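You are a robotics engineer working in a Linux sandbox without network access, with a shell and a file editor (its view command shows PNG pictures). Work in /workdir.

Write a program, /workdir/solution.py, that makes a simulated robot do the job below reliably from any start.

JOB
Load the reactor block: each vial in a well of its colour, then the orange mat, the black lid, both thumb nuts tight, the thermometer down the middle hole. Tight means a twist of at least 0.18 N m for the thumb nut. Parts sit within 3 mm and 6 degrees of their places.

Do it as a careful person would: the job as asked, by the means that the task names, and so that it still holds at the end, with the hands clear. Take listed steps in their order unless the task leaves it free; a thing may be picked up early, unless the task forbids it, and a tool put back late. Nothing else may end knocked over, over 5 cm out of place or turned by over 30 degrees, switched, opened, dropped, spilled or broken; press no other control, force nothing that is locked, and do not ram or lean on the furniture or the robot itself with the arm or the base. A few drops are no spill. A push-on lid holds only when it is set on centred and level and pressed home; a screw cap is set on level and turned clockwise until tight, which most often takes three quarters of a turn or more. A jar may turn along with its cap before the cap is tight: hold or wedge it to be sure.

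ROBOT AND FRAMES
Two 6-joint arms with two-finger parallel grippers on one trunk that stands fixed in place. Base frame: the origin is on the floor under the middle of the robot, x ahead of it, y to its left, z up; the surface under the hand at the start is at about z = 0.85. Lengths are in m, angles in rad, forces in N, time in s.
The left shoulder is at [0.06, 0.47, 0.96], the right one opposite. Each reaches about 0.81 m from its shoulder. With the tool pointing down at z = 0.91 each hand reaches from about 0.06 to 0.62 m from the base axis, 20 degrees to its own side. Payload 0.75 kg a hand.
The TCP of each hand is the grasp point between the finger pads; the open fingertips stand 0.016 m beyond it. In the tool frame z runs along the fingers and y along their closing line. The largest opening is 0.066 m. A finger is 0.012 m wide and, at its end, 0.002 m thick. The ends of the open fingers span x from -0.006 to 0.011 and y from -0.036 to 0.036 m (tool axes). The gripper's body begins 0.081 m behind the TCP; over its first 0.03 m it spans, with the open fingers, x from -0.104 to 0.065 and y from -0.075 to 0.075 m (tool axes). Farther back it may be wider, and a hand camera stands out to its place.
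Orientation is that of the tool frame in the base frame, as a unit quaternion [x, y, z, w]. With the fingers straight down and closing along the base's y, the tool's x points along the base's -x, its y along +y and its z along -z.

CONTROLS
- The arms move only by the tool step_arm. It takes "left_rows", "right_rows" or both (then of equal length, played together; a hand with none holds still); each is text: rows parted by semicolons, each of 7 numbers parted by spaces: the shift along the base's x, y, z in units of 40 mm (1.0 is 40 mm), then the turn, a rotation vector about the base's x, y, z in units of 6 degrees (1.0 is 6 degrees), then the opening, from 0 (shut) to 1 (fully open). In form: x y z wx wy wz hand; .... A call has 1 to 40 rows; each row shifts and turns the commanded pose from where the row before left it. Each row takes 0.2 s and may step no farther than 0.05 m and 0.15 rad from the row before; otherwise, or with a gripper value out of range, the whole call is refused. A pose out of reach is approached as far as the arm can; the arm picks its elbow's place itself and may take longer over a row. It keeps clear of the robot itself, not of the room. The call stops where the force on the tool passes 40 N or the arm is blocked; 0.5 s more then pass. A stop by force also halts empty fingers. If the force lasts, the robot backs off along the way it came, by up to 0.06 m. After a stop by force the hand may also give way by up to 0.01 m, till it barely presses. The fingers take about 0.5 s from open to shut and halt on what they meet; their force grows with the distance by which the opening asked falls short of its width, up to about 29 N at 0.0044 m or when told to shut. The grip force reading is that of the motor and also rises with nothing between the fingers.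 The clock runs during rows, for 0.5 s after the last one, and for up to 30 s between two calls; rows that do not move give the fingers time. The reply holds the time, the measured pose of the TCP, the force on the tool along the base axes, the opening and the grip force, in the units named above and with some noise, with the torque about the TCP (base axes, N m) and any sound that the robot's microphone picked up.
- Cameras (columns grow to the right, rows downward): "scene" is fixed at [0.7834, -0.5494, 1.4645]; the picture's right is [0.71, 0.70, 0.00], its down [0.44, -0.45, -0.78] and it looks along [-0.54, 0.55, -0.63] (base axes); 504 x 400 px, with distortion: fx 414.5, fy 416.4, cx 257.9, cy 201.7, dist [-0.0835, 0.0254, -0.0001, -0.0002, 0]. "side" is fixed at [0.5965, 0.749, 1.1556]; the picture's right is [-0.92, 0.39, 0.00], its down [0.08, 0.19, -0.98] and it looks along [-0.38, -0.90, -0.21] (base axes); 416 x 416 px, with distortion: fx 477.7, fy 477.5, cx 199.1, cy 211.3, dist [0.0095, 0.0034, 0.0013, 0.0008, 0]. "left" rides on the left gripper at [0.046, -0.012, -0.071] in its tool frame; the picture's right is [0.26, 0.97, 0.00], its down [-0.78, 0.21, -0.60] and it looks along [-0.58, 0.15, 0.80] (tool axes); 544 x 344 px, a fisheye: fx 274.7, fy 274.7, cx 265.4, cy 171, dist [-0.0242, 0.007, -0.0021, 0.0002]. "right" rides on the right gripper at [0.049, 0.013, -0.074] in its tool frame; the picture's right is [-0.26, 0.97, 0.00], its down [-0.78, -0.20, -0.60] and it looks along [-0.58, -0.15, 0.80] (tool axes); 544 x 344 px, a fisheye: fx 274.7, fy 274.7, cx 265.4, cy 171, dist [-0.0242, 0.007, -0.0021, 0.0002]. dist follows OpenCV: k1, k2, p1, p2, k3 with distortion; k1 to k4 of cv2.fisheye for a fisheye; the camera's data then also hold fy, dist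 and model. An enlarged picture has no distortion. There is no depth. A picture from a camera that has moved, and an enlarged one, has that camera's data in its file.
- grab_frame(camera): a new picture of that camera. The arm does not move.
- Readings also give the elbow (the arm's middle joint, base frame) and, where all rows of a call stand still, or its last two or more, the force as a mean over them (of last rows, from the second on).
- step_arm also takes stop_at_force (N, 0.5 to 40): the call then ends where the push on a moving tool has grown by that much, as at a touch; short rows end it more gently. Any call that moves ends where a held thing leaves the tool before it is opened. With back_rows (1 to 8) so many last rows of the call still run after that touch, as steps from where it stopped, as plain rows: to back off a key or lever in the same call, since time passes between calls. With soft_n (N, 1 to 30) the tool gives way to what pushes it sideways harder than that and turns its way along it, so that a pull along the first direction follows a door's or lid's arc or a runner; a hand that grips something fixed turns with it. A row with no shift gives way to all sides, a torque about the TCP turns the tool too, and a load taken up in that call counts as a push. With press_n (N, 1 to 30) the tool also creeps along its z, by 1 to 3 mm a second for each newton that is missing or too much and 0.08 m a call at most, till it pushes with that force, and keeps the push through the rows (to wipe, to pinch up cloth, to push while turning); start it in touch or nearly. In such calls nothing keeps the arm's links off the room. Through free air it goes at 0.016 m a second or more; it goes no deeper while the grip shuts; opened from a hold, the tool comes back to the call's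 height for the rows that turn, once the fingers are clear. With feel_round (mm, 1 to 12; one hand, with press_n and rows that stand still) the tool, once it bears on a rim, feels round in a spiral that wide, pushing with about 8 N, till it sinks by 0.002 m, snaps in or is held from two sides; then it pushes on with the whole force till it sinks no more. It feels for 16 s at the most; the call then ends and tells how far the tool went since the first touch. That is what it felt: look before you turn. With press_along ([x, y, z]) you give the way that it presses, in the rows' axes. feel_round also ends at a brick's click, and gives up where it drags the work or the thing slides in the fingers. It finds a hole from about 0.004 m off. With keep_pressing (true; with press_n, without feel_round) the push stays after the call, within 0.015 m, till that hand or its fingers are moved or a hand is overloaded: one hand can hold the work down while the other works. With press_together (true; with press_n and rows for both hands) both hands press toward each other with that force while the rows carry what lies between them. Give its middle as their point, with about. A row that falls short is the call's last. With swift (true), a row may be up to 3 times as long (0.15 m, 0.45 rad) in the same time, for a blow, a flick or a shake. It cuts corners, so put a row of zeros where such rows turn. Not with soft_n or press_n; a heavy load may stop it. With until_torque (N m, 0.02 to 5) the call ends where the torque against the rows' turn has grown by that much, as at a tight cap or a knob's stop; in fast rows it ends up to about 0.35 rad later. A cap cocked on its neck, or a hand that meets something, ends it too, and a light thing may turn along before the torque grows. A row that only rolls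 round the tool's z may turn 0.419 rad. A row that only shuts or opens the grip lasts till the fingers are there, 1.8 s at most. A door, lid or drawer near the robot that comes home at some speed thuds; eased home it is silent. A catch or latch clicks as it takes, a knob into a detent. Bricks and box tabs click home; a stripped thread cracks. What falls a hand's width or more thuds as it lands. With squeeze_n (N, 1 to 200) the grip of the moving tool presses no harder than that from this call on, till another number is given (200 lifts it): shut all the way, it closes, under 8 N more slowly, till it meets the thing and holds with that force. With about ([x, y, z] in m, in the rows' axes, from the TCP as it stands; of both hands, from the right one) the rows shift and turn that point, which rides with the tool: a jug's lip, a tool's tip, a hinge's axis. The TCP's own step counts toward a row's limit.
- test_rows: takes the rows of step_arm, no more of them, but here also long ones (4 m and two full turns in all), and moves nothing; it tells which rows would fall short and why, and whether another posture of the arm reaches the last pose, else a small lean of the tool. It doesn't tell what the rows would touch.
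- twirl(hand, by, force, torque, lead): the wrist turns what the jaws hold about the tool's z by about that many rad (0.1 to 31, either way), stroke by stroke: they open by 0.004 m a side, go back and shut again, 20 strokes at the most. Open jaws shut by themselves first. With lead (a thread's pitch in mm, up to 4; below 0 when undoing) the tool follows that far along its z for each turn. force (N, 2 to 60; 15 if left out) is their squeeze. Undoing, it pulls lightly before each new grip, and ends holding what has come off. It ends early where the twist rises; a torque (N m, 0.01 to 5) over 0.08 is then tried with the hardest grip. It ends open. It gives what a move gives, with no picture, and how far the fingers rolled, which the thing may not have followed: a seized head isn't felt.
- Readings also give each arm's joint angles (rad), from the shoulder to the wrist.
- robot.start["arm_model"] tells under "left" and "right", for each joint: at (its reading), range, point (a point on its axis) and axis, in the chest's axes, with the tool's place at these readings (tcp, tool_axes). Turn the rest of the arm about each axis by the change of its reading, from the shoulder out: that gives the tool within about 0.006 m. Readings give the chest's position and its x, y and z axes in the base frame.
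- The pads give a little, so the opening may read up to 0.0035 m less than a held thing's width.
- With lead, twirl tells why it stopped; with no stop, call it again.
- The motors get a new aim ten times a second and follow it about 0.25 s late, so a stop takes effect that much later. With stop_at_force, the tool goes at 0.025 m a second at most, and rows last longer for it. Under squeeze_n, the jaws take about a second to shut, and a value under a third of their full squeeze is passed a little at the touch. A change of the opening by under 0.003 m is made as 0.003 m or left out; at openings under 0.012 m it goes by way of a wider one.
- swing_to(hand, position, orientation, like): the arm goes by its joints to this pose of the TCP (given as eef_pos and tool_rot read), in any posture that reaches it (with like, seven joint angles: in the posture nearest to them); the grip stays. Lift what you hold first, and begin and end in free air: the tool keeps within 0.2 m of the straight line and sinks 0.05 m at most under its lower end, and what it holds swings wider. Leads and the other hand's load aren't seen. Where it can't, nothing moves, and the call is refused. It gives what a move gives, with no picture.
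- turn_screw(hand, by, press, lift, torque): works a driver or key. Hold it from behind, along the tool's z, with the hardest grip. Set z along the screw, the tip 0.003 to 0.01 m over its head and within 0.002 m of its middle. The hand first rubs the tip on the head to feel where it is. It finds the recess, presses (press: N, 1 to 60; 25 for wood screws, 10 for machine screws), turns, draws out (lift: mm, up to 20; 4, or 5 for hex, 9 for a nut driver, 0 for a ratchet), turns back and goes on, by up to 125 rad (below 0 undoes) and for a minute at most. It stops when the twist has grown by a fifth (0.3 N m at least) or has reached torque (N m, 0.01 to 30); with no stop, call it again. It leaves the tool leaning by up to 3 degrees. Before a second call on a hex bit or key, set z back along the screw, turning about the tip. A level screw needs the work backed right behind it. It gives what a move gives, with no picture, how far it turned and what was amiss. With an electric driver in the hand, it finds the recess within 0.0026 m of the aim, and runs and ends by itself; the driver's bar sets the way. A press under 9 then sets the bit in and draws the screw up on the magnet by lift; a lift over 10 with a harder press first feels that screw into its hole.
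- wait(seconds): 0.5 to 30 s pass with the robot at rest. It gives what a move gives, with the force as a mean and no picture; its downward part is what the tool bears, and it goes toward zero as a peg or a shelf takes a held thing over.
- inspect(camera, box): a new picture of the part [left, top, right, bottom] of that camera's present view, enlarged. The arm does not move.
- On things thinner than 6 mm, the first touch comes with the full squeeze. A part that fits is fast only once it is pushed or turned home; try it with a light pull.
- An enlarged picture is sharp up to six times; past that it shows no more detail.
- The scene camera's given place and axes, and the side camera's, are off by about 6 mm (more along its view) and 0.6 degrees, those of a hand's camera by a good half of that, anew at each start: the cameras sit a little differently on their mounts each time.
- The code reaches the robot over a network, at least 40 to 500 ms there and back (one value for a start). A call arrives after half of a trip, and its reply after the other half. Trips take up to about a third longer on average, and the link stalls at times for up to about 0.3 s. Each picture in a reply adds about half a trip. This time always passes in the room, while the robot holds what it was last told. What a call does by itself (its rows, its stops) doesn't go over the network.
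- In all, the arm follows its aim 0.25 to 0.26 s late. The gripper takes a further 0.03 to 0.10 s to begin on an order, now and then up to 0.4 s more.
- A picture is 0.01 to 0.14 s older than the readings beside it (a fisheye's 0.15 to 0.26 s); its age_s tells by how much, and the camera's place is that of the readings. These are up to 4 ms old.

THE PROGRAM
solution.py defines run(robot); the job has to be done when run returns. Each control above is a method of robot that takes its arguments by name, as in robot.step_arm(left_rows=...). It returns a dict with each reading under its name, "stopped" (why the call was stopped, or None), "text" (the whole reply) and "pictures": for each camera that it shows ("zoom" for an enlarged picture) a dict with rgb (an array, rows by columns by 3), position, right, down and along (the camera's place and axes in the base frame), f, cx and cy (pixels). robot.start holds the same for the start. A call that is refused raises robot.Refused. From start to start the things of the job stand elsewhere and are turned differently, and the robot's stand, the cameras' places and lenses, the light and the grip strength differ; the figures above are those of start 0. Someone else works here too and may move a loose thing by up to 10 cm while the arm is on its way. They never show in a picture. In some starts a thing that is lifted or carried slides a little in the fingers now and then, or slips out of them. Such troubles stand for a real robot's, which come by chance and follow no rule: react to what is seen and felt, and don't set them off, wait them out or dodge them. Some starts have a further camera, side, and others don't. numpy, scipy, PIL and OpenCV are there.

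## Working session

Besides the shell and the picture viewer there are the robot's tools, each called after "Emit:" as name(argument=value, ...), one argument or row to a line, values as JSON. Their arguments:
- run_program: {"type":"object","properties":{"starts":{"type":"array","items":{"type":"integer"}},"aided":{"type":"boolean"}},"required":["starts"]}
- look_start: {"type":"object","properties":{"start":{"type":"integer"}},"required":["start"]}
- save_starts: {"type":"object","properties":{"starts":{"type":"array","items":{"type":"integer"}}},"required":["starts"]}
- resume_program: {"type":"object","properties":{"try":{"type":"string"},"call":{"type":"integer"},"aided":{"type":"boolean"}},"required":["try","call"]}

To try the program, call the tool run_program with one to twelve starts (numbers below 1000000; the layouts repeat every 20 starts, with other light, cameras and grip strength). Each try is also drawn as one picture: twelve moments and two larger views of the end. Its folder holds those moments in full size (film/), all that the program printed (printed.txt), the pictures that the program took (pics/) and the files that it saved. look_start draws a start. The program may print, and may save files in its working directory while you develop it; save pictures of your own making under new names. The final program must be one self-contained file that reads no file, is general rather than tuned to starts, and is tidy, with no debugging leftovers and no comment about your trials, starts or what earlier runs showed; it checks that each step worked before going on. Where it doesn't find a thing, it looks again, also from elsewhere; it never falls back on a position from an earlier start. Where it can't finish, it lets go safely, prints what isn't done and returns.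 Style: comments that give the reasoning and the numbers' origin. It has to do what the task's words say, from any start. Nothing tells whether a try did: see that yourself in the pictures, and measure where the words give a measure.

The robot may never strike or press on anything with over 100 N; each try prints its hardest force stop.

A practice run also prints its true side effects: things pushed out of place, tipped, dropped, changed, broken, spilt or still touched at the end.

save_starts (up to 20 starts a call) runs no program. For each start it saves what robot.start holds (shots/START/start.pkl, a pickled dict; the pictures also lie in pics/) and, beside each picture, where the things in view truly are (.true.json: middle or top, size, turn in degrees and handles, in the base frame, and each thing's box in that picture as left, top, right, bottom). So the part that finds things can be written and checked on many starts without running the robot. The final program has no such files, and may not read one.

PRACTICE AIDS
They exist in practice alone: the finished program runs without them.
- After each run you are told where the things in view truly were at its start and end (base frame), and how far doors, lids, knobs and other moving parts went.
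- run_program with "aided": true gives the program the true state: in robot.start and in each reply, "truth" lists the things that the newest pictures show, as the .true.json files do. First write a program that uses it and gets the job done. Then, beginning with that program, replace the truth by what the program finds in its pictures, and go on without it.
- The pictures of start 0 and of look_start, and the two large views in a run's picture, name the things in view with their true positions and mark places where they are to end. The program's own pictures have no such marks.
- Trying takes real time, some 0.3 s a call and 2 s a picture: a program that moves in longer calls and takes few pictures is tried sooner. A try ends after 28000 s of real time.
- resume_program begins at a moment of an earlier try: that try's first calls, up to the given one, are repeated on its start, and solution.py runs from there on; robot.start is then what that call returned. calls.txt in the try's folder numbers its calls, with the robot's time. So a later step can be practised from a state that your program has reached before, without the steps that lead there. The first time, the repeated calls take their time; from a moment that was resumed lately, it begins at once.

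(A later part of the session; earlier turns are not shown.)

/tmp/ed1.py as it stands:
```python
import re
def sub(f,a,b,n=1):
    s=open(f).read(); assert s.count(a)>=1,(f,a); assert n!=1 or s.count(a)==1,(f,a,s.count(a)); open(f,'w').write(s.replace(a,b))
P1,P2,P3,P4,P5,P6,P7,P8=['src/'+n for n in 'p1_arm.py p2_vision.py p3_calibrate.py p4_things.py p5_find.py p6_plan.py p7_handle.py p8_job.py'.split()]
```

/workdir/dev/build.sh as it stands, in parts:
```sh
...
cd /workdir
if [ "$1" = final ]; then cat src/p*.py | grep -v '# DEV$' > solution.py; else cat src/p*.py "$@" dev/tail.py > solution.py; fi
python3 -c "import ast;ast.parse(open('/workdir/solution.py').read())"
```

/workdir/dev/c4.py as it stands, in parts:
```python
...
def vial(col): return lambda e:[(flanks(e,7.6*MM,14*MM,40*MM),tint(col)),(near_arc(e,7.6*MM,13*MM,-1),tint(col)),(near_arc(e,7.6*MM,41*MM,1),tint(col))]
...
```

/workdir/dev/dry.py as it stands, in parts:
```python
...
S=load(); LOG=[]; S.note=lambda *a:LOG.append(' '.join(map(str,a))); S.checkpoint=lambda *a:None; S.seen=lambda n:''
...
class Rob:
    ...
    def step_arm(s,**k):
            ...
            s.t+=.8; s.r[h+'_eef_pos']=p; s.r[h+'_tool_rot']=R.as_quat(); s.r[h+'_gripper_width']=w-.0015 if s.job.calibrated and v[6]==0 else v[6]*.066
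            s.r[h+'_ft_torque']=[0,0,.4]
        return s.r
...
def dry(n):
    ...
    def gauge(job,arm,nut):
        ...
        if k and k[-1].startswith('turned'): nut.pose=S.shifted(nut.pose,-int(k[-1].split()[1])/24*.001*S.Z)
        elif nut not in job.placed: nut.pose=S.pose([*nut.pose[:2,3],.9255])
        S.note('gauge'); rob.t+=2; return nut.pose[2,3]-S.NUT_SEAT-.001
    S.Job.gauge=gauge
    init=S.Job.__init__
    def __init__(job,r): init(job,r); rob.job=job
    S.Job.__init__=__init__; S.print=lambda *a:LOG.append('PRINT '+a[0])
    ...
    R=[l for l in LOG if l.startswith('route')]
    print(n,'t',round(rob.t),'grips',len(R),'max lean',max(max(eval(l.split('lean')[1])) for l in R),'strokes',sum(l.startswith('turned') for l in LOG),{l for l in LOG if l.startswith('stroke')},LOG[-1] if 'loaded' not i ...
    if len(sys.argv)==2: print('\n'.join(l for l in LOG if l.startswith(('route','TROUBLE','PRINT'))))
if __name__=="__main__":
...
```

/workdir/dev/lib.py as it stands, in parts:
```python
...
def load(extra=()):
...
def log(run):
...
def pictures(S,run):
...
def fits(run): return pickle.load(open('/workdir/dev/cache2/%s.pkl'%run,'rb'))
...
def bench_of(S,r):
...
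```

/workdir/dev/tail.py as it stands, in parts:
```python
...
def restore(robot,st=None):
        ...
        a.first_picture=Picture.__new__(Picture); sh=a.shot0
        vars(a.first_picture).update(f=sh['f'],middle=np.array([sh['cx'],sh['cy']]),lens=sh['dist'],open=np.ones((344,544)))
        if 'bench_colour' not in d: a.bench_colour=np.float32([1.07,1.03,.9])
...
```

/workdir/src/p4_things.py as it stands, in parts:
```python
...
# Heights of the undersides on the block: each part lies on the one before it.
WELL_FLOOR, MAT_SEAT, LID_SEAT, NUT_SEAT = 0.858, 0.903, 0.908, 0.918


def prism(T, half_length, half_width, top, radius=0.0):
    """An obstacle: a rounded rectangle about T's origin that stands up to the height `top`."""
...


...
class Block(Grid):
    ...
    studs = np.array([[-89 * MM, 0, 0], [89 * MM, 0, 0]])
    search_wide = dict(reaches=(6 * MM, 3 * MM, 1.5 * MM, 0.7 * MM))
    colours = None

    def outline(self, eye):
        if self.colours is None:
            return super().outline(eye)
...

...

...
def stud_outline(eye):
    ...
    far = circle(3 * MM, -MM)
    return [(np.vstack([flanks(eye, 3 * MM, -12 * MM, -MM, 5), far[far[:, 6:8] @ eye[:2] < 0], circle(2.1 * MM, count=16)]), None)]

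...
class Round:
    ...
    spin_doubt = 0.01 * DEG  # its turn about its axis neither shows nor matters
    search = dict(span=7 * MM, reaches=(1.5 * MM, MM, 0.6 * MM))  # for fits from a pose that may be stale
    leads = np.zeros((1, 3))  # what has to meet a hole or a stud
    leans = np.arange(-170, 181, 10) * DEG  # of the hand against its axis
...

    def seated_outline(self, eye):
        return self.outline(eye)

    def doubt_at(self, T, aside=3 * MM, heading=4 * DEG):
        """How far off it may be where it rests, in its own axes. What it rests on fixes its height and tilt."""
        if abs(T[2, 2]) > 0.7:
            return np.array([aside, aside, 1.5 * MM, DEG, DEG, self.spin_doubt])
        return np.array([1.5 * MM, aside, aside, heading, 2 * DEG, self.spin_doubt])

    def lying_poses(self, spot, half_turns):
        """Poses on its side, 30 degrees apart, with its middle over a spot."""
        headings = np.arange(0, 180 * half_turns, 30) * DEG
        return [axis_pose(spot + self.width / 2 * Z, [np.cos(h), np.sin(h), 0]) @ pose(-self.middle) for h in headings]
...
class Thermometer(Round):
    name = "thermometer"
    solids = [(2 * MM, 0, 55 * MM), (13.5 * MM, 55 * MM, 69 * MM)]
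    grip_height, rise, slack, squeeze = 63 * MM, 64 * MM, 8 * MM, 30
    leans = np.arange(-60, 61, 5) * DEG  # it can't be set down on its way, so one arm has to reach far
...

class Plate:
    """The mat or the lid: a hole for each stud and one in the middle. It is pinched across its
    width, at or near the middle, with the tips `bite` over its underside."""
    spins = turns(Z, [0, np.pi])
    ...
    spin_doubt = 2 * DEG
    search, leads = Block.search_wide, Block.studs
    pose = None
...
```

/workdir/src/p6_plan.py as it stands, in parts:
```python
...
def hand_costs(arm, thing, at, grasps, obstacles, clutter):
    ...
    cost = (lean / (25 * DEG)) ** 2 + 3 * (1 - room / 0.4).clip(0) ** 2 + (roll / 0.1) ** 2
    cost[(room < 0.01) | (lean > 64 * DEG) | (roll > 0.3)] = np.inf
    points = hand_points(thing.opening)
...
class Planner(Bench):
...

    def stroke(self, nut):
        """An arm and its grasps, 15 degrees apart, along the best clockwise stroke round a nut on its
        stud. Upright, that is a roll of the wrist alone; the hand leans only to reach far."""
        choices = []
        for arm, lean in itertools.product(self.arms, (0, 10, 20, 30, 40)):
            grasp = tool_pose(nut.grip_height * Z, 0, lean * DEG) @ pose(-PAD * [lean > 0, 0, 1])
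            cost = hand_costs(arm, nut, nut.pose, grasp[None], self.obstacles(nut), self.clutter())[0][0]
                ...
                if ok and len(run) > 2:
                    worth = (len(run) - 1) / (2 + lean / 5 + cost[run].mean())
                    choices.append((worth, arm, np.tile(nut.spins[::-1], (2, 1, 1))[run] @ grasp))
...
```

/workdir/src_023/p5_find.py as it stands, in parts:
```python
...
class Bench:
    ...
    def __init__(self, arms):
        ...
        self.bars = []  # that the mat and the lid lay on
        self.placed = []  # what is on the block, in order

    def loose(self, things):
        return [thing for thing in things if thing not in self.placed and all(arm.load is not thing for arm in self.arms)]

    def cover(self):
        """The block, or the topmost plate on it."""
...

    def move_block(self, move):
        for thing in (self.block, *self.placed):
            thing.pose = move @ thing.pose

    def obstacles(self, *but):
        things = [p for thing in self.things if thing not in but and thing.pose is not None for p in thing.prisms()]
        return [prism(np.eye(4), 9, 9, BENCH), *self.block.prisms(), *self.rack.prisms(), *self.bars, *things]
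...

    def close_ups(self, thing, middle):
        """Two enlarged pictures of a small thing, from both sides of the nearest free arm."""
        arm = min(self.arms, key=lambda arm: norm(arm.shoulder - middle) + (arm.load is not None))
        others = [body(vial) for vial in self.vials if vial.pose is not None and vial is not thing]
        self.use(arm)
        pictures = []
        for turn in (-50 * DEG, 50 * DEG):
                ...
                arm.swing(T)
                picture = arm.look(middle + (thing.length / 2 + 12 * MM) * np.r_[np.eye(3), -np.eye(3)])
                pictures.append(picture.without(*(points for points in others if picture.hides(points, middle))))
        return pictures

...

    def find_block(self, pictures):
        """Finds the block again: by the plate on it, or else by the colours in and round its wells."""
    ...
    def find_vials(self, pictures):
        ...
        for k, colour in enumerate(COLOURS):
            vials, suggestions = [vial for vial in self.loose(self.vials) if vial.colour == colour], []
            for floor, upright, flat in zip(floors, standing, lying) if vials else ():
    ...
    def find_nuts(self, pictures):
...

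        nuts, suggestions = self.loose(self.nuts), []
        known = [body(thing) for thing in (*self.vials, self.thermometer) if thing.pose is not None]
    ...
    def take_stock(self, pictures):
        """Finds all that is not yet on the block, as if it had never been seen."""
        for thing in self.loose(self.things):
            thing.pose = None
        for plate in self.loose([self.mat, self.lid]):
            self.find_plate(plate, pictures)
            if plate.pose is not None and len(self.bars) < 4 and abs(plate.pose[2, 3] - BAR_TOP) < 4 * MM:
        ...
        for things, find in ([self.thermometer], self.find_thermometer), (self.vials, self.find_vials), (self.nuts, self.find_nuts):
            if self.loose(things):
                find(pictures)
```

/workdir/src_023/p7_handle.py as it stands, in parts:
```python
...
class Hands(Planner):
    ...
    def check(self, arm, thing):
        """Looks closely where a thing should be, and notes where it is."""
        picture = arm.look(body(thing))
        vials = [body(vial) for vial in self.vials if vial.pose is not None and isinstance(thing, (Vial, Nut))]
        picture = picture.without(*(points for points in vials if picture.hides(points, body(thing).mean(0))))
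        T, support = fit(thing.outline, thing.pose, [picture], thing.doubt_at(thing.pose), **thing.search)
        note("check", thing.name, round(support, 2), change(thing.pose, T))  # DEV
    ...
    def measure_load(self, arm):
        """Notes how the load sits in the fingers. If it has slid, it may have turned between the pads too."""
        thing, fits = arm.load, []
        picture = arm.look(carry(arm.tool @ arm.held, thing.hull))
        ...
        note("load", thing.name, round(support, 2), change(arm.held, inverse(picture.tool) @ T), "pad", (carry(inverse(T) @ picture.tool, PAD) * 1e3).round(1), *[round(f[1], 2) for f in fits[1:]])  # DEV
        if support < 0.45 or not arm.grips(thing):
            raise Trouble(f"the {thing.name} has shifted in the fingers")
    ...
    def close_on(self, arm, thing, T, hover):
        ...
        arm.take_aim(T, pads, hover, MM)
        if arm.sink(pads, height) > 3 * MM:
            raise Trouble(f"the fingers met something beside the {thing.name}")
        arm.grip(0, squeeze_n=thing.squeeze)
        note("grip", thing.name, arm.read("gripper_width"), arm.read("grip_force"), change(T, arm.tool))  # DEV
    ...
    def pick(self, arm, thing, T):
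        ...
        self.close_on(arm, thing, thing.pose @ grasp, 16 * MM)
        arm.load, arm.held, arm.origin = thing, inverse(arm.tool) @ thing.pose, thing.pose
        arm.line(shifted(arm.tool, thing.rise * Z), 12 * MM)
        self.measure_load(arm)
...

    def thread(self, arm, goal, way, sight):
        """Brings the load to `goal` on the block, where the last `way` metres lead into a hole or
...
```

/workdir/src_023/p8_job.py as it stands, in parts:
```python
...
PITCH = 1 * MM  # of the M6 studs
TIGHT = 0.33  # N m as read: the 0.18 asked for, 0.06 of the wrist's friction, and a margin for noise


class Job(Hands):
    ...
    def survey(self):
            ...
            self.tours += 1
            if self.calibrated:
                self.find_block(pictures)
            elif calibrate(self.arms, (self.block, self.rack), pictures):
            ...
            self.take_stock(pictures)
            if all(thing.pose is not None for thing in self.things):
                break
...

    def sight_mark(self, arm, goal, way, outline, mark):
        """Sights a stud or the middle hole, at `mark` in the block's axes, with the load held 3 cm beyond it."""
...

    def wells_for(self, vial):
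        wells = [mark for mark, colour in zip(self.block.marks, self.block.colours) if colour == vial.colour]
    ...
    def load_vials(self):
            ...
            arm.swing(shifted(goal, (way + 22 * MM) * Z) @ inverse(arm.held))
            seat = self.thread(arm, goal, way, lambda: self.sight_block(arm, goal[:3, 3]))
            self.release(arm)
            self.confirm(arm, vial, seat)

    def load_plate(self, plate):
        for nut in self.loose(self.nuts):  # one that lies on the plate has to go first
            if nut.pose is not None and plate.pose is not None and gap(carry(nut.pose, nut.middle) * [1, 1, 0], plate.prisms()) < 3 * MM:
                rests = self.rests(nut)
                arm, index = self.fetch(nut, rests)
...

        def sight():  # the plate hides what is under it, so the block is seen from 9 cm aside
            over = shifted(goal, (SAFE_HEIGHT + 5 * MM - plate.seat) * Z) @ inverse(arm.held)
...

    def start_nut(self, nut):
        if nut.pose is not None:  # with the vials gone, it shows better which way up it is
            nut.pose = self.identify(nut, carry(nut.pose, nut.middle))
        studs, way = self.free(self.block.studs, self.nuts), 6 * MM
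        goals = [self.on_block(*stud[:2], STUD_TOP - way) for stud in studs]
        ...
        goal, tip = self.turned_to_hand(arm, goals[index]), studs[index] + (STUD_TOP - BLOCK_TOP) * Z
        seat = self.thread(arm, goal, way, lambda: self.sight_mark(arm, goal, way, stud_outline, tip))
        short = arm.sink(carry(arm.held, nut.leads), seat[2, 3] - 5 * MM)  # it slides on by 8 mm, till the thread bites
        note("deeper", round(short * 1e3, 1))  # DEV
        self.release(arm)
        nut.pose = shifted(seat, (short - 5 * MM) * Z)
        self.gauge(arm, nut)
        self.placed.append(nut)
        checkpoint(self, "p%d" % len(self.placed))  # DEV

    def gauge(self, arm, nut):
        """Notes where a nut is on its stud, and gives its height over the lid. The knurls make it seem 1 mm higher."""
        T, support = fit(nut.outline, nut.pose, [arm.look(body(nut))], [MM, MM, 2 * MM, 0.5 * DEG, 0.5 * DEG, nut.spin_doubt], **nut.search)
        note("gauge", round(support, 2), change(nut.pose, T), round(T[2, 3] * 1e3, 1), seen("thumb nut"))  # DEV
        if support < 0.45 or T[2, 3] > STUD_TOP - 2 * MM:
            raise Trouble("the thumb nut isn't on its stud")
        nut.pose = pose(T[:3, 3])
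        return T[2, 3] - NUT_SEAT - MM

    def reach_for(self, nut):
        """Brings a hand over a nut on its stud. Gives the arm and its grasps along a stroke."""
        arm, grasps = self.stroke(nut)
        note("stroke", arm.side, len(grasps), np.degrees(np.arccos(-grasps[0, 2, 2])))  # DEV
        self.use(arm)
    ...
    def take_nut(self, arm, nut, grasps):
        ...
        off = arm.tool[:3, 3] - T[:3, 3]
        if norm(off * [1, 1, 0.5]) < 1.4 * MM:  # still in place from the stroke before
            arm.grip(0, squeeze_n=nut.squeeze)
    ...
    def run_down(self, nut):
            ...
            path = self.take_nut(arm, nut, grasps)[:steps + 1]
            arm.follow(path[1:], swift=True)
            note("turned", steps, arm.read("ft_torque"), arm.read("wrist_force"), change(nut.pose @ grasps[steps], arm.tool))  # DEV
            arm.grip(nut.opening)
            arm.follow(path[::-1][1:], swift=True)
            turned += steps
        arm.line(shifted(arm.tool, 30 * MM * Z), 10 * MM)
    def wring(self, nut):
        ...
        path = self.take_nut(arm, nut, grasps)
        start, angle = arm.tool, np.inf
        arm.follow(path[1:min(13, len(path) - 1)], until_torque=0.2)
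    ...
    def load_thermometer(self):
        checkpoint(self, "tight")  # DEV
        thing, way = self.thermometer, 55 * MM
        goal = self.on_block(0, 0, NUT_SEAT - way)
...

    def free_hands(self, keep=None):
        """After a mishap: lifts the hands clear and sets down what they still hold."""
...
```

```bash
cd /workdir && cat > /tmp/e.py <<'EOF'
exec(open('/tmp/ed1.py').read())
sub(P4,"flanks(eye, 3 * MM, -12 * MM, -MM, 5)","flanks(eye, 3 * MM, NUT_SEAT - STUD_TOP, -MM, 7)")
# ---- p5
sub(P5,'''        self.placed = []  # what is on the block, in order
''','''        self.placed = []  # what is on the block, in order
        self.bound = None  # what is on its way in, and its seat in the block's axes
''')
sub(P5,'''    def cover(self):''','''    def missing(self, things):
        return [thing for thing in self.loose(things) if thing.pose is None]

    def cover(self):''')
sub(P5,'''    def move_block(self, move):
        for thing in (self.block, *self.placed):
''','''    def move_block(self, move):
        """Moves the block, which stays level, and all that is on it."""
        T = move @ self.block.pose
        move = pose(T[:3, 3], np.arctan2(T[1, 0], T[0, 0]) * Z) @ inverse(self.block.pose)
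        for thing in (self.block, *self.placed):
''')
sub(P5,'''    def close_ups(self, thing, middle):
        """Two enlarged pictures of a small thing, from both sides of the nearest free arm."""
        arm = min(self.arms, key=lambda arm: norm(arm.shoulder - middle) + (arm.load is not None))
        others = [body(vial) for vial in self.vials if vial.pose is not None and vial is not thing]
        self.use(arm)
''','''    def look_at(self, arm, thing, points):
        """An enlarged picture of these points round a thing, less what vials hide of it."""
        picture = arm.look(points)
        others = [body(vial) for vial in self.loose(self.vials) if vial.pose is not None and vial is not thing]
        return picture.without(*(other for other in others if picture.hides(other, points.mean(0))))

    def close_ups(self, thing, middle):
        """Two enlarged pictures of a thing, from both sides of the nearest free arm."""
        arm = min(self.arms, key=lambda arm: norm(arm.shoulder - middle) + (arm.load is not None))
        self.use(arm)
''')
sub(P5,'''                picture = arm.look(middle + (thing.length / 2 + 12 * MM) * np.r_[np.eye(3), -np.eye(3)])
                pictures.append(picture.without(*(points for points in others if picture.hides(points, middle))))
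''','''                pictures.append(self.look_at(arm, thing, middle + (thing.length / 2 + 12 * MM) * np.r_[np.eye(3), -np.eye(3)]))
''')
sub(P5,'''    def find_block(self, pictures):''','''    def is_seated(self, pictures):
        """Whether the thing that was on its way in sits in its place. The hole or the studs leave it
        little play sideways, so a slanting view tells its height well. One that hangs higher is noted there."""
        thing, seat = self.bound[0], self.block.pose @ self.bound[1]
        for lift in MM * np.array([0, 6, 12, 18]):
            T, support = fit(thing.seated_outline, shifted(seat, lift * Z), pictures, [MM, MM, 4 * MM, DEG, DEG, thing.spin_doubt])
            note("confirm", thing.name, round(lift * 1e3), round(support, 2), change(seat, T))  # DEV
            if support > 0.5 and norm((T - seat)[:2, 3]) < 4 * MM:
                if abs(T[2, 3] - seat[2, 3]) < 3 * MM:
                    thing.pose, self.bound = seat, None
                    self.placed.append(thing)
                    checkpoint(self, "p%d" % len(self.placed))  # DEV
                    return True
                thing.pose = T
        return False

    def find_block(self, pictures):''')
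sub(P5,'''            vials, suggestions = [vial for vial in self.loose(self.vials) if vial.colour == colour], []''',
'''            vials, suggestions = [vial for vial in self.missing(self.vials) if vial.colour == colour], []''')
sub(P5,'''        nuts, suggestions = self.loose(self.nuts), []''','''        nuts, suggestions = self.missing(self.nuts), []''')
sub(P5,'''        """Finds all that is not yet on the block, as if it had never been seen."""
        for thing in self.loose(self.things):
            thing.pose = None
        for plate in self.loose([self.mat, self.lid]):
''','''        """Finds the block and all that is not yet on it, as if they had never been seen."""
        for thing in self.loose(self.things):
            thing.pose = None
        if self.bound and self.loose(self.bound[:1]):
            self.is_seated(self.close_ups(self.bound[0], carry(self.block.pose @ self.bound[1], self.bound[0].hull).mean(0)))
        self.find_block(pictures)
        for plate in self.missing([self.mat, self.lid]):
''')
sub(P5,'''            if self.loose(things):
                find(pictures)''','''            if self.missing(things):
                find(pictures)''')
# ---- p6
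sub(P6,'''    def stroke(self, nut):
        """An arm and its grasps, 15 degrees apart, along the best clockwise stroke round a nut on its
        stud. Upright, that is a roll of the wrist alone; the hand leans only to reach far."""
        choices = []
        for arm, lean in itertools.product(self.arms, (0, 10, 20, 30, 40)):
''','''    def stroke(self, nut):
        """An arm and its grasps, 15 degrees apart, along the best clockwise stroke round a nut on its
        stud. Upright, that is a roll of the wrist alone; the hand leans only to reach far."""
        choices = []
        for arm, lean in itertools.product(self.arms, range(0, 41, 5)):
''')
sub(P6,'''worth = (len(run) - 1) / (2 + lean / 5 + cost[run].mean())''','''worth = (len(run) - 1) / (2 + (lean > 0) + (lean / 12) ** 2 + cost[run].mean())''')
sub(P6,'''    def stroke(self, nut):''','''    def clear_view(self, arm, T, points, distances):
        """A tool pose a little aside of T from which the load hides the least of these points."""
        hand = np.vstack([hand_points(arm.opening), carry(arm.held, arm.load.hull)])
        views = [shifted(T, aside) for distance in distances for aside in circle(distance, count=8)[:, :3]]
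        views = [view for view in views if arm.room(view) > 0 and gap(carry(view, hand), self.clutter()).min() > 0]
        return max(views, default=T, key=lambda view: arm.would_show(view, points).mean() + 0.1 * min(arm.room(view), 0.3) - norm((view - T)[:3, 3]))

    def stroke(self, nut):''')
# ---- p7
sub(P7,'''        picture = arm.look(body(thing))
        vials = [body(vial) for vial in self.vials if vial.pose is not None and isinstance(thing, (Vial, Nut))]
        picture = picture.without(*(points for points in vials if picture.hides(points, body(thing).mean(0))))
''','''        picture = self.look_at(arm, thing, body(thing))
''')
s=open(P7).read(); a=s.index('        thing, fits = arm.load, []'); b=s.index('        if support < 0.45 or not arm.grips')
open(P7,'w').write(s[:a]+'''        thing, picture = arm.load, arm.look(carry(arm.tool @ arm.held, arm.load.hull))
        doubt = [2 * MM] * 3 + [3 * DEG, 3 * DEG, thing.spin_doubt]
        T, support = fit(thing.outline, picture.tool @ arm.held, [picture], doubt)
        first = support  # DEV
        least = support + 0.12  # a wider search finds more edges by chance
        for angle in np.array([0, -10, 10, -22, 22] if support < 0.7 else []) * DEG:
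            other, more = fit(thing.outline, picture.tool @ pose(PAD, angle * Y) @ pose(-PAD) @ arm.held, [picture], doubt, **thing.search)
            pad = carry(inverse(other) @ picture.tool, PAD)
            if more > max(support, least) and abs(pad[:2] @ (picture.tool[:3, 1] @ other[:3, :2])) < 2.5 * MM:  # midway between the pads
                T, support = other, more
        note("load", thing.name, round(support, 2), change(arm.held, inverse(picture.tool) @ T), "pad", (carry(inverse(T) @ picture.tool, PAD) * 1e3).round(1), round(first, 2))  # DEV
'''+s[b:])
sub(P7,'''        if arm.sink(pads, height) > 3 * MM:
            raise Trouble(f"the fingers met something beside the {thing.name}")
''','''        short = arm.sink(pads, height)
        if short > 4 * MM:
            raise Trouble(f"the fingers met something beside the {thing.name}")
        if short < -2 * MM:  # a joint that had stuck has slipped too far
            arm.sink(pads, height)
''')
sub(P7,'''        arm.load, arm.held, arm.origin = thing, inverse(arm.tool) @ thing.pose, thing.pose
''','''        arm.load, arm.held, arm.origin, self.bound = thing, inverse(arm.tool) @ thing.pose, thing.pose, None
''')
s=open(P7).read(); a=s.index('    def thread(')
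open(P7,'w').write(s[:a]+'''    def thread(self, arm, seat, way, sight):
        """Brings the load to its seat, where the last `way` metres lead into a hole or over a stud.
        `sight` measures the load and the block. If it lands on the rim, it is lifted and aimed anew."""
        thing, depth = arm.load, min(way, 7 * MM)
        self.bound = thing, inverse(self.block.pose) @ seat
        for attempt in range(8):
            sight()
            seat = self.block.pose @ self.bound[1]
            if attempt > 1:  # the sighting may err alike each time, so the aim wanders round it by about the chamfer's width
                seat = seat @ pose(1.3 * MM * turns(Z, 2.4 * attempt)[:3, 0], (-1) ** attempt * 0.4 * DEG * Z)
            T, leads = seat @ inverse(arm.held), carry(arm.held, thing.leads)
            arm.take_aim(shifted(T, way * Z), leads, 7 * MM, 0.5 * MM)
            short = arm.sink(leads, seat[2, 3] + way - depth)
            note("rim", attempt, round(short * 1e3, 1), change(shifted(seat, (way - depth) * Z), arm.tool @ arm.held))  # DEV
            if short < 2.5 * MM and (depth == way or arm.slide_down(shifted(T, thing.drop * Z), leads) < thing.slack):
                return
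            arm.line(shifted(T, (way + 10 * MM) * Z), 6 * MM)
        raise Trouble(f"the {thing.name} doesn't go in")
''')
EOF
python3 /tmp/e.py; grep -n "def put_aside" -A16 src/p7_handle.py
```

```text
88:    def put_aside(self, arm):
89-        """Frees a hand after a mishap: a plate goes back where it was, a small thing on a free patch.
90-        If this grip allows no upright pose, it is laid down as it is held."""
91-        thing = arm.load
92-        places = [arm.origin] if isinstance(thing, Plate) else self.rests(thing)
93-        costs = [self.costs(arm, thing, at, inverse(arm.held)[None])[0][0] for at in places]
94-        if np.isfinite(min(costs)):
95-            rest = self.turned_to_hand(arm, places[np.argmin(costs)])
96-        else:
97-            at = min((T[:3, 3] for T in places), key=lambda at: norm(at - arm.tool[:3, 3]) + 9 * at[2])
98-            rest = arm.tool @ arm.held
99-            rest = shifted(rest, [*(at - rest[:3, 3])[:2], at[2] + MM - arm.lowest(arm.tool)])
100-        arm.swing(shifted(rest, 20 * MM * Z) @ inverse(arm.held))
101-        self.lower(arm, rest)
102-
103-    def fetch(self, thing, goals, care=1):
104-        """Gets a thing into a hand that can take it to one of the goals, setting it down
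```

```bash
cd /workdir && cat > /tmp/e.py <<'EOF'
exec(open('/tmp/ed1.py').read())
def span(f,a,b,new):
    s=open(f).read(); i=s.index(a); j=s.index(b,i) if b else len(s); open(f,'w').write(s[:i]+new+s[j:])
sub(P6,'lean > 64 * DEG','lean > 68 * DEG')
sub(P5,'''            if support > 0.5 and norm((T - seat)[:2, 3]) < 4 * MM:
                if abs(T[2, 3] - seat[2, 3]) < 3 * MM:
''','''            if support > 0.5 and norm((T - seat)[:2, 3]) < 4 * MM and T[2, 3] > seat[2, 3] - 3 * MM:
                if T[2, 3] < seat[2, 3] + 3 * MM:
''')
span(P4,'''    def outline(self, eye):
        head = np.vstack''','\n\nclass Plate','''    def seated_outline(self, eye):
        head = np.vstack([flanks(eye, 13.5 * MM, 57 * MM, 66 * MM, 6), near_arc(eye, 13.5 * MM, 55.5 * MM, -1)])
        dial = circle(12.15 * MM, 69 * MM, count=36) if eye[2] > 80 * MM else near_arc(eye, 12.15 * MM, 69 * MM, -1)
        return [(head, None), (dial, lightness)]

    def outline(self, eye):
        hidden = 12 * MM * max(eye[2] - self.stem, 0) / max(norm(eye[:2]) - 13.5 * MM, MM)  # by the head
        if not self.drawn or hidden > 48 * MM:
            return self.seated_outline(eye)
        stem = np.vstack([flanks(eye, 2 * MM, 2 * MM, 53 * MM - hidden, 10), near_arc(eye, 2 * MM, 0, -1, 20)])
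        return [*self.seated_outline(eye), (stem, None)]
''')
sub(P4,'''    solids = [(2 * MM, 0, 55 * MM), (13.5 * MM, 55 * MM, 69 * MM)]
''','''    stem = 55 * MM
    solids = [(2 * MM, 0, stem), (13.5 * MM, stem, 69 * MM)]
''')
span(P7,'    def put_aside(','        costs = [','''    def put_aside(self, arm):
        """Frees a hand after a mishap: the thermometer or a plate goes back where it was, a small thing
        on a free patch. If this grip allows no upright pose, it is laid down as it is held."""
        thing, self.bound = arm.load, None
        if thing is self.thermometer and np.isfinite(self.costs(arm, thing, arm.origin, inverse(arm.held)[None])[0][0]):
            tube = self.turned_to_hand(arm, arm.origin)
            arm.swing(shifted(tube, thing.rise * Z) @ inverse(arm.held))
            self.thread(arm, tube, thing.stem, lambda: self.measure_load(arm))
            return self.release(arm)
        places = [arm.origin] if isinstance(thing, Plate) else self.rests(thing)
''')
# ---- p8
sub(P8,'''TIGHT = 0.33  # N m as read: the 0.18 asked for, 0.06 of the wrist's friction, and a margin for noise
''','''TIGHT = 0.29  # N m: the 0.18 asked for, and a margin of four times the reading's noise
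WRIST_FRICTION = 0.06  # N m, read in free turns
''')
span(P8,'            if self.calibrated:\n','            if all(thing.pose','''            if not self.calibrated and calibrate(self.arms, (self.block, self.rack), pictures):
                self.calibrated = True
                self.block.read_colours(pictures)
            if self.calibrated:
                self.take_stock(pictures)
''')
span(P8,'    def sight_mark(','    def wells_for','''    def sight_mark(self, arm, seat, way, outline, mark):
        """Sights a stud or the middle hole, at `mark` in the block's axes, past the load."""
        expected = self.block.pose @ pose(mark)
        around = carry(expected, np.vstack([circle(r, count=12)[:, :3] for r in (4 * MM, 8 * MM, 12 * MM)]))
        view = self.clear_view(arm, shifted(seat, (way + 20 * MM) * Z) @ inverse(arm.held), around, MM * np.array([25, 40, 60]))
        move = arm.line if norm((arm.tool - view)[:3, 3]) < 0.07 else arm.swing
        move(view)
        self.measure_load(arm)
        picture = arm.look(around).without(*carry(arm.load.pose, arm.load.parts))
        T, support = fit(outline, expected, [picture], [3 * MM, 3 * MM, 0.5 * MM] + [0.1 * DEG] * 3, **WIDE_SEARCH)
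        note("mark", round(support, 2), change(expected, T), "view", ((view @ arm.held - seat)[:3, 3] * 1e3).round())  # DEV
        if support < 0.4:
            raise Trouble("the block isn't where it was")
        self.move_block(pose((T - expected)[:3, 3]))

    def let_go(self, arm):
        """Lets go of what was threaded in, and checks from a little way back that it sits in its place."""
        thing = arm.load
        self.release(arm)
        thing.pose, high = self.block.pose @ self.bound[1], arm.over(arm.tool)
        back = shifted(high, 40 * MM * unit((high @ arm.camera_in_tool() - thing.pose)[:3, 3] * [1, 1, 0]))
        arm.swing(back if arm.room(back) > 0 else high)
        if not self.is_seated([arm.look(body(thing, BLOCK_TOP))]):
            raise Trouble(f"the {thing.name} doesn't sit in its place")

''')
sub(P8,'''            seat = self.thread(arm, goal, way, lambda: self.sight_block(arm, goal[:3, 3]))
            self.release(arm)
            self.confirm(arm, vial, seat)
''','''            self.thread(arm, goal, way, lambda: self.sight_block(arm, goal[:3, 3]))
            self.let_go(arm)
''')
sub(P8,'''    def load_plate(self, plate):
''','''    def load_plate(self, plate):
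        if plate in self.placed:
            return
''')
span(P8,'        def sight():','    def start_nut','''        def sight():  # the plate hides what is under it, so the block is seen from aside
            over = shifted(goal, (SAFE_HEIGHT + 5 * MM - plate.seat) * Z) @ inverse(arm.held)
            top = self.cover()
            points = np.vstack([curve[:, :3] for curve, _ in top.outline(Z)])
            arm.swing(self.clear_view(arm, over, carry(top.pose, points), MM * np.array([60, 90, 120])))
            self.sight_block(arm)
            arm.swing(shifted(goal, (way + 16 * MM) * Z) @ inverse(arm.held))

        self.thread(arm, goal, way, sight)
        self.let_go(arm)

''')
span(P8,'        seat = self.thread(arm, goal, way, lambda: self.sight_mark(arm, goal, way, stud','    def reach_for','''        self.thread(arm, goal, way, lambda: self.sight_mark(arm, goal, way, stud_outline, tip))
        short = arm.sink(carry(arm.held, nut.leads), goal[2, 3] - 4 * MM)  # it slides on by 8 mm in all, till the thread bites
        note("deeper", round(short * 1e3, 1))  # DEV
        self.let_go(arm)

    def gauge(self, arm, nut):
        """Notes where a nut is on its stud, and gives its height over the lid. The knurls make it seem 1 mm higher.
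        A hand that followed each small error sideways would drag the block along, stroke by stroke."""
        picture = arm.look(carry(nut.pose, 1.5 * nut.hull))
        T, support = fit(nut.outline, nut.pose, [picture], [2 * MM] * 3 + [0.5 * DEG, 0.5 * DEG, nut.spin_doubt], **WIDE_SEARCH)
        note("gauge", round(support, 2), change(nut.pose, T), round(T[2, 3] * 1e3, 1), seen("thumb nut"))  # DEV
        if support < 0.45 or T[2, 3] > STUD_TOP - 2 * MM:
            raise Trouble("the thumb nut isn't on its stud")
        if norm((T - nut.pose)[:2, 3]) > 2.5 * MM:
            studs = carry(self.block.pose, self.block.studs)[:, :2]
            studs[norm(studs - T[:2, 3]).argmin()] = T[:2, 3]
            self.move_block(level_pose(self.block.studs, studs, self.block.pose[2, 3]) @ inverse(self.block.pose))
            nut.pose = T
        nut.pose = pose([*nut.pose[:2, 3], T[2, 3]])
        return T[2, 3] - NUT_SEAT - MM

''')
sub(P8,"studs, way = self.free(self.block.studs, self.nuts), 6 * MM","studs, way = self.free(self.block.studs, self.nuts), 7 * MM")
sub(P8,"< 1.4 * MM:  # still in place","< 2 * MM:  # still in place")
sub(P8,'''            arm.follow(path[1:], swift=True)
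''','''            arm.follow(path[1:], swift=True)
            if norm((arm.tool - arm.tool_at(path[-1]))[:3, 3]) > 1.5 * MM:  # a leaning hand strays, and takes the block along
                note("strayed", change(arm.tool_at(path[-1]), arm.tool))  # DEV
                arm.follow(path[-1:])
''')
span(P8,'        start, angle = arm.tool, np.inf','        arm.grip(nut.opening)\n        arm.line(shifted(arm.tool, 30 * MM * Z), 10 * MM)\n        return angle','''        start, angle, twists = arm.tool, np.inf, [0]
        # The last joint tells the twist best. Leaning, it gets only a part of it, and up to 0.2 N m of sideways strain.
        enough = WRIST_FRICTION - TIGHT * start[2, 2] + 0.2 * norm(start[:2, 2])
        arm.follow(path[1:min(13, len(path) - 1)], until_torque=0.2)
        note("wring", arm.reply["stopped"], change(start, arm.tool), arm.read("ft_torque"))  # DEV
        onward = nut.pose @ turns(Z, -2.5 * DEG) @ inverse(nut.pose)
        for _ in range(16 if arm.reply["stopped"] else 0):  # the twist grows by about 0.25 N m a radian
            if norm(path - arm.q).argmin() == len(path) - 1:
                break
            arm.send([arm.aim + arm.joints_for(onward @ arm.tool) - arm.joints_for(arm.tool)] * 2)
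            twists.append(-arm.read("ft_torque") @ arm.read_pose()[:3, 2])
            note("  push", round(twists[-1], 2), change(start, arm.tool))  # DEV
            if np.mean(twists[-2:]) > enough:
                angle = norm(turn_between(start, arm.tool))
                print(f"A thumb nut holds a twist of {np.mean(twists[-2:]) - WRIST_FRICTION:.2f} N m.")
                break
''')
span(P8,'        thing, way = self.thermometer, 55 * MM','    def free_hands','''        thing, hole = self.thermometer, (NUT_SEAT - BLOCK_TOP) * Z
        if thing in self.placed:
            return
        goal = self.on_block(0, 0, NUT_SEAT - thing.stem + thing.drop)
        arm, _ = self.fetch(thing, [goal], 2)
        thing.drawn = True
        seat = shifted(self.turned_to_hand(arm, goal), -thing.drop * Z)
        self.thread(arm, seat, thing.stem, lambda: self.sight_mark(arm, seat, thing.stem, hole_outline, hole))
        self.let_go(arm)

''')
sub(P4,'''def prism(T,''','''# How fits search: for small things from a pose that may be stale, for what may have been pushed, and for long things.
SEARCH = dict(span=7 * MM, reaches=(1.5 * MM, MM, 0.6 * MM))
WIDE_SEARCH = dict(span=11 * MM, reaches=(1.5 * MM, MM, 0.6 * MM))
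LONG_SEARCH = dict(reaches=(6 * MM, 3 * MM, 1.5 * MM, 0.7 * MM))


def prism(T,''')
sub(P4,'''NUT_SEAT = 0.858, 0.903, 0.908, 0.918


''','''NUT_SEAT = 0.858, 0.903, 0.908, 0.918
''')
sub(P4,'''    search_wide = dict(reaches=(6 * MM, 3 * MM, 1.5 * MM, 0.7 * MM))
''','')
sub(P4,'''    search = dict(span=7 * MM, reaches=(1.5 * MM, MM, 0.6 * MM))  # for fits from a pose that may be stale
''','''    search = SEARCH
''')
sub(P4,'Block.search_wide','LONG_SEARCH'); sub(P5,'Block.search_wide','LONG_SEARCH'); sub(P8,'Block.search_wide','LONG_SEARCH')
sub('dev/tail.py',"open=np.ones((344,544)))","open=np.ones((344,544)),rgb=np.zeros((344,544,3),np.float32),arm=a)")
sub('dev/dry.py',"[0,0,.4]","[0,0,.5]")
sub('dev/dry.py',"elif nut not in job.placed: nut.pose=S.pose([*nut.pose[:2,3],.9255])","elif nut.pose[2,3]>.9256: nut.pose=S.pose([*nut.pose[:2,3],.9255])")
sub('dev/dry.py',"{l for l in LOG if l.startswith('stroke')}","{l[:16] for l in LOG if l.startswith('stroke')}")
sub('dev/dry.py',"('route','TROUBLE','PRINT')","('route','TROUBLE','PRINT','mark','shown')")
sub('dev/dry.py',"    init=S.Job.__init__\n","""    if not hasattr(S,'cv0'): S.cv0=S.Planner.clear_view
    def cv(job,arm,T,points,d):
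        V=S.cv0(job,arm,T,points,d); S.note('shown',arm.load.name,round(arm.would_show(V,points).mean(),2),((V-T)[:3,3]*1e3).round()); return V
    S.Planner.clear_view=cv
    init=S.Job.__init__
""")
sub('dev/dry.py',"rob.hits or '')","rob.hits or '','shown',[l.split('[')[0].split()[-1] for l in LOG if l.startswith('shown')],R[-1].split('cost')[0].split()[2],R[-1].split('cost')[1])")
EOF
python3 /tmp/e.py && time OMP_NUM_THREADS=1 python3 dev/dry.py 4
```

```text
4 t 1662 grips 23 max lean 50 strokes 14 {'stroke right 22 '}  {('joint', 'stroke right 22 0.0'): (array([ 0.73,  0.64,  0.99, -0.  ,  1.51,  3.09]), 'persist', 'load_nuts', 'run_down')} shown ['0.76', '0.59', '1.0', '1.0', '1.0'] right  18.4 6.4 8.0 lean [50, 50]
route purple vial right to goal cost 4.0 0.0 0.0 lean [0, 0]
route red vial right to goal cost 4.7 0.2 0.5 lean [10, 10]
route green vial right to goal cost 6.2 1.7 0.5 lean [10, 10]
route blue vial right to goal cost 8.3 2.4 1.9 lean [20, 20]
route green vial left to [ 0.3  -0.02  0.85] cost 9.8 0.2 0.2 lean [10, 10]
route green vial right to goal cost 5.5 0.0 1.5 lean [0, 0]
route yellow vial left to [ 0.3  -0.02  0.85] cost 9.8 0.2 0.2 lean [10, 10]
route yellow vial right to goal cost 5.5 0.0 1.5 lean [0, 0]
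route red vial left to [ 0.3  -0.02  0.85] cost 8.4 0.2 0.2 lean [10, 10]
route red vial right to goal cost 4.0 0.0 0.0 lean [0, 0]
route blue vial left to [ 0.3  -0.02  0.85] cost 9.8 0.2 0.2 lean [10, 10]
route blue vial right to goal cost 5.5 0.0 1.5 lean [0, 0]
route purple vial left to [ 0.3  -0.02  0.85] cost 10.1 0.2 0.2 lean [10, 10]
route purple vial right to goal cost 5.8 0.0 1.8 lean [0, 0]
route yellow vial left to [ 0.3  -0.02  0.85] cost 9.8 0.2 0.2 lean [10, 10]
route yellow vial right to goal cost 5.5 0.0 1.5 lean [0, 0]
route thumb nut right to goal cost 6.4 1.7 0.6 lean [20, 20]
route orange mat right to goal cost 9.6 5.6 0.0 lean [0, 0]
shown orange mat 0.76 [-120.    0.    0.]
route black lid right to goal cost 4.6 0.0 0.6 lean [0, 0]
shown black lid 0.59 [-120.    0.    0.]
route thumb nut right to goal cost 4.0 0.0 0.0 lean [0, 0]
shown thumb nut 1.0 [ 0. 25.  0.]
mark 0.9 0.0 0.0 0.0 / 0.0 0.0 0.0 view [ 0. 25. 27.]
route thumb nut left to [0.3  0.02 0.85] cost 8.7 0.0 0.0 lean [0, 0]
route thumb nut right to goal cost 4.7 0.2 0.5 lean [10, 10]
shown thumb nut 1.0 [ 0. 25.  0.]
mark 0.9 0.0 0.0 0.0 / 0.0 0.0 0.0 view [-0. 25. 27.]
PRINT A thumb nut holds a twist of 0.44 N m.
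PRINT A thumb nut holds a twist of 0.44 N m.
route thermometer right to goal cost 18.4 6.4 8.0 lean [50, 50]
shown thermometer 1.0 [ 0. 40.  0.]
mark 0.9 0.0 0.0 0.0 / 0.0 0.0 0.0 view [-0. 40. 75.]
PRINT The reactor block is loaded.
real	0m38.479s
user	0m38.323s
sys	0m0.088s
```

```bash
cd /workdir && cat > /tmp/e.py <<'EOF'
exec(open('/tmp/ed1.py').read())
sub(P8,'''        if norm((T - nut.pose)[:2, 3]) > 2.5 * MM:
''','''        off = (T - nut.pose)[:3, 3]
        if norm(off[:2]) > 2.5 * MM:
''')
sub(P8,'''            nut.pose = T
        nut.pose = pose([*nut.pose[:2, 3], T[2, 3]])
''','''        nut.pose = shifted(nut.pose, (T - nut.pose)[:3, 3] if norm(off[:2]) > 2.5 * MM else off * Z)
''')
sub(P8,'''        off = (T - nut.pose)[:3, 3]
        if norm(off[:2]) > 2.5 * MM:
''','''        if moved := norm((T - nut.pose)[:2, 3]) > 2.5 * MM:
''')
sub(P8,'''(T - nut.pose)[:3, 3] if norm(off[:2]) > 2.5 * MM else off * Z)''','''(T - nut.pose)[:3, 3] * [moved, moved, 1])''')
EOF
python3 /tmp/e.py
cat > dev/m8.py <<'EOF'
from lib import *
S=load(); MM=.001; Z=S.Z
run='023_start'+sys.argv[1]; R=[r for r in fits(run) if r['who']=='sight_block' and r['name']=='orange mat']; r=R[0]
L=pickle.load(open('runs/%s/log.pkl'%run,'rb')); st=pickle.load(open('runs/%s/cp_p11.pkl'%run,'rb'))
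start=L[0][2]
for c,p in start['pictures'].items(): p['rgb']=cv2.imread('runs/%s/pics/000_%s.png'%(run,c))[...,::-1].copy()
arm=S.Arm(types.SimpleNamespace(start=start),r['side']); arm.errors=st['arms'][r['side']=='left']['errors']
b=bench_of(S,r); arm.load=b.lid; arm.held=r['held']
goal=max((b.on_block(0,0,S.LID_SEAT)@S.turns(Z,a) for a in(0,np.pi)),key=lambda G:(G@S.inverse(arm.held))[:3,0]@r['tool'][:3,0])
over=S.shifted(goal,(S.SAFE_HEIGHT+5*MM-S.LID_SEAT)*Z)@S.inverse(arm.held)
pts=S.carry(b.mat.pose,np.vstack([c[:,:3] for c,_ in b.mat.outline(Z)]))
print(r['side'],'tool x',over[:3,0],'old view',((r['tool']-over)[:3,3]*1e3).round(),arm.would_show(r['tool'],pts).mean())
for up in(0,30,60):
    print(up)
    for d in(60,90,120): print(d,np.array([arm.would_show(S.shifted(over,a+up*MM*Z),pts).mean() if arm.room(S.shifted(over,a+up*MM*Z))>0 else -1 for a in S.circle(d*MM,count=12)[:,:3]]))
EOF
python3 dev/m8.py 304; python3 dev/m8.py 307
```

```text
right tool x [ 0. -1.  0.] old view [-90.  -1.  -0.] 0.5133333333333333
0
60 [0.3  0.29 0.07 0.   0.   0.13 0.16 0.19 0.   0.   0.11 0.21]
90 [ 0.39 -1.    0.18  0.    0.12  0.37  0.51  0.41  0.18  0.    0.34  0.24]
120 [-1.   -1.   -1.    0.    0.13  0.59  0.62  0.58  0.2   0.    0.34  0.29]
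30
60 [0.31 0.31 0.09 0.   0.   0.   0.16 0.03 0.   0.   0.12 0.39]
90 [-1.   -1.   -1.    0.    0.    0.16  0.48  0.19  0.    0.    0.13  0.39]
120 [-1.   -1.   -1.   -1.    0.11  0.52  0.69  0.41  0.17  0.    0.34  0.31]
60
60 [ 0.32 -1.   -1.    0.    0.    0.    0.    0.    0.    0.    0.14  0.19]
90 [-1.   -1.   -1.   -1.    0.    0.16  0.17  0.18  0.    0.    0.13  0.33]
120 [-1.   -1.   -1.   -1.    0.    0.53  0.53  0.4   0.    0.    0.34 -1.  ]
right tool x [ 0.12  0.99 -0.02] old view [-90.   8.   4.] 0.34
0
60 [0.18 0.19 0.   0.   0.11 0.28 0.29 0.09 0.06 0.   0.1  0.13]
90 [-1.   -1.   -1.    0.    0.33  0.19  0.35  0.07  0.07  0.    0.11  0.37]
120 [-1.   -1.   -1.   -1.    0.37  0.15  0.35  0.26  0.12  0.    0.25  0.46]
30
60 [ 0.16 -1.   -1.    0.    0.11  0.36  0.29  0.07  0.04  0.    0.    0.13]
90 [-1.   -1.   -1.   -1.    0.25  0.43  0.36  0.17  0.07  0.    0.13  0.35]
120 [-1.   -1.   -1.   -1.    0.37  0.25  0.37  0.29  0.05  0.    0.13  0.53]
60
60 [-1.   -1.   -1.   -1.    0.11  0.09  0.21  0.08  0.    0.    0.    0.  ]
90 [-1.   -1.   -1.   -1.    0.11  0.31  0.38  0.21  0.06  0.    0.    0.15]
120 [-1.   -1.   -1.   -1.    0.35  0.39  0.39  0.29  0.04  0.    0.11 -1.  ]
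```

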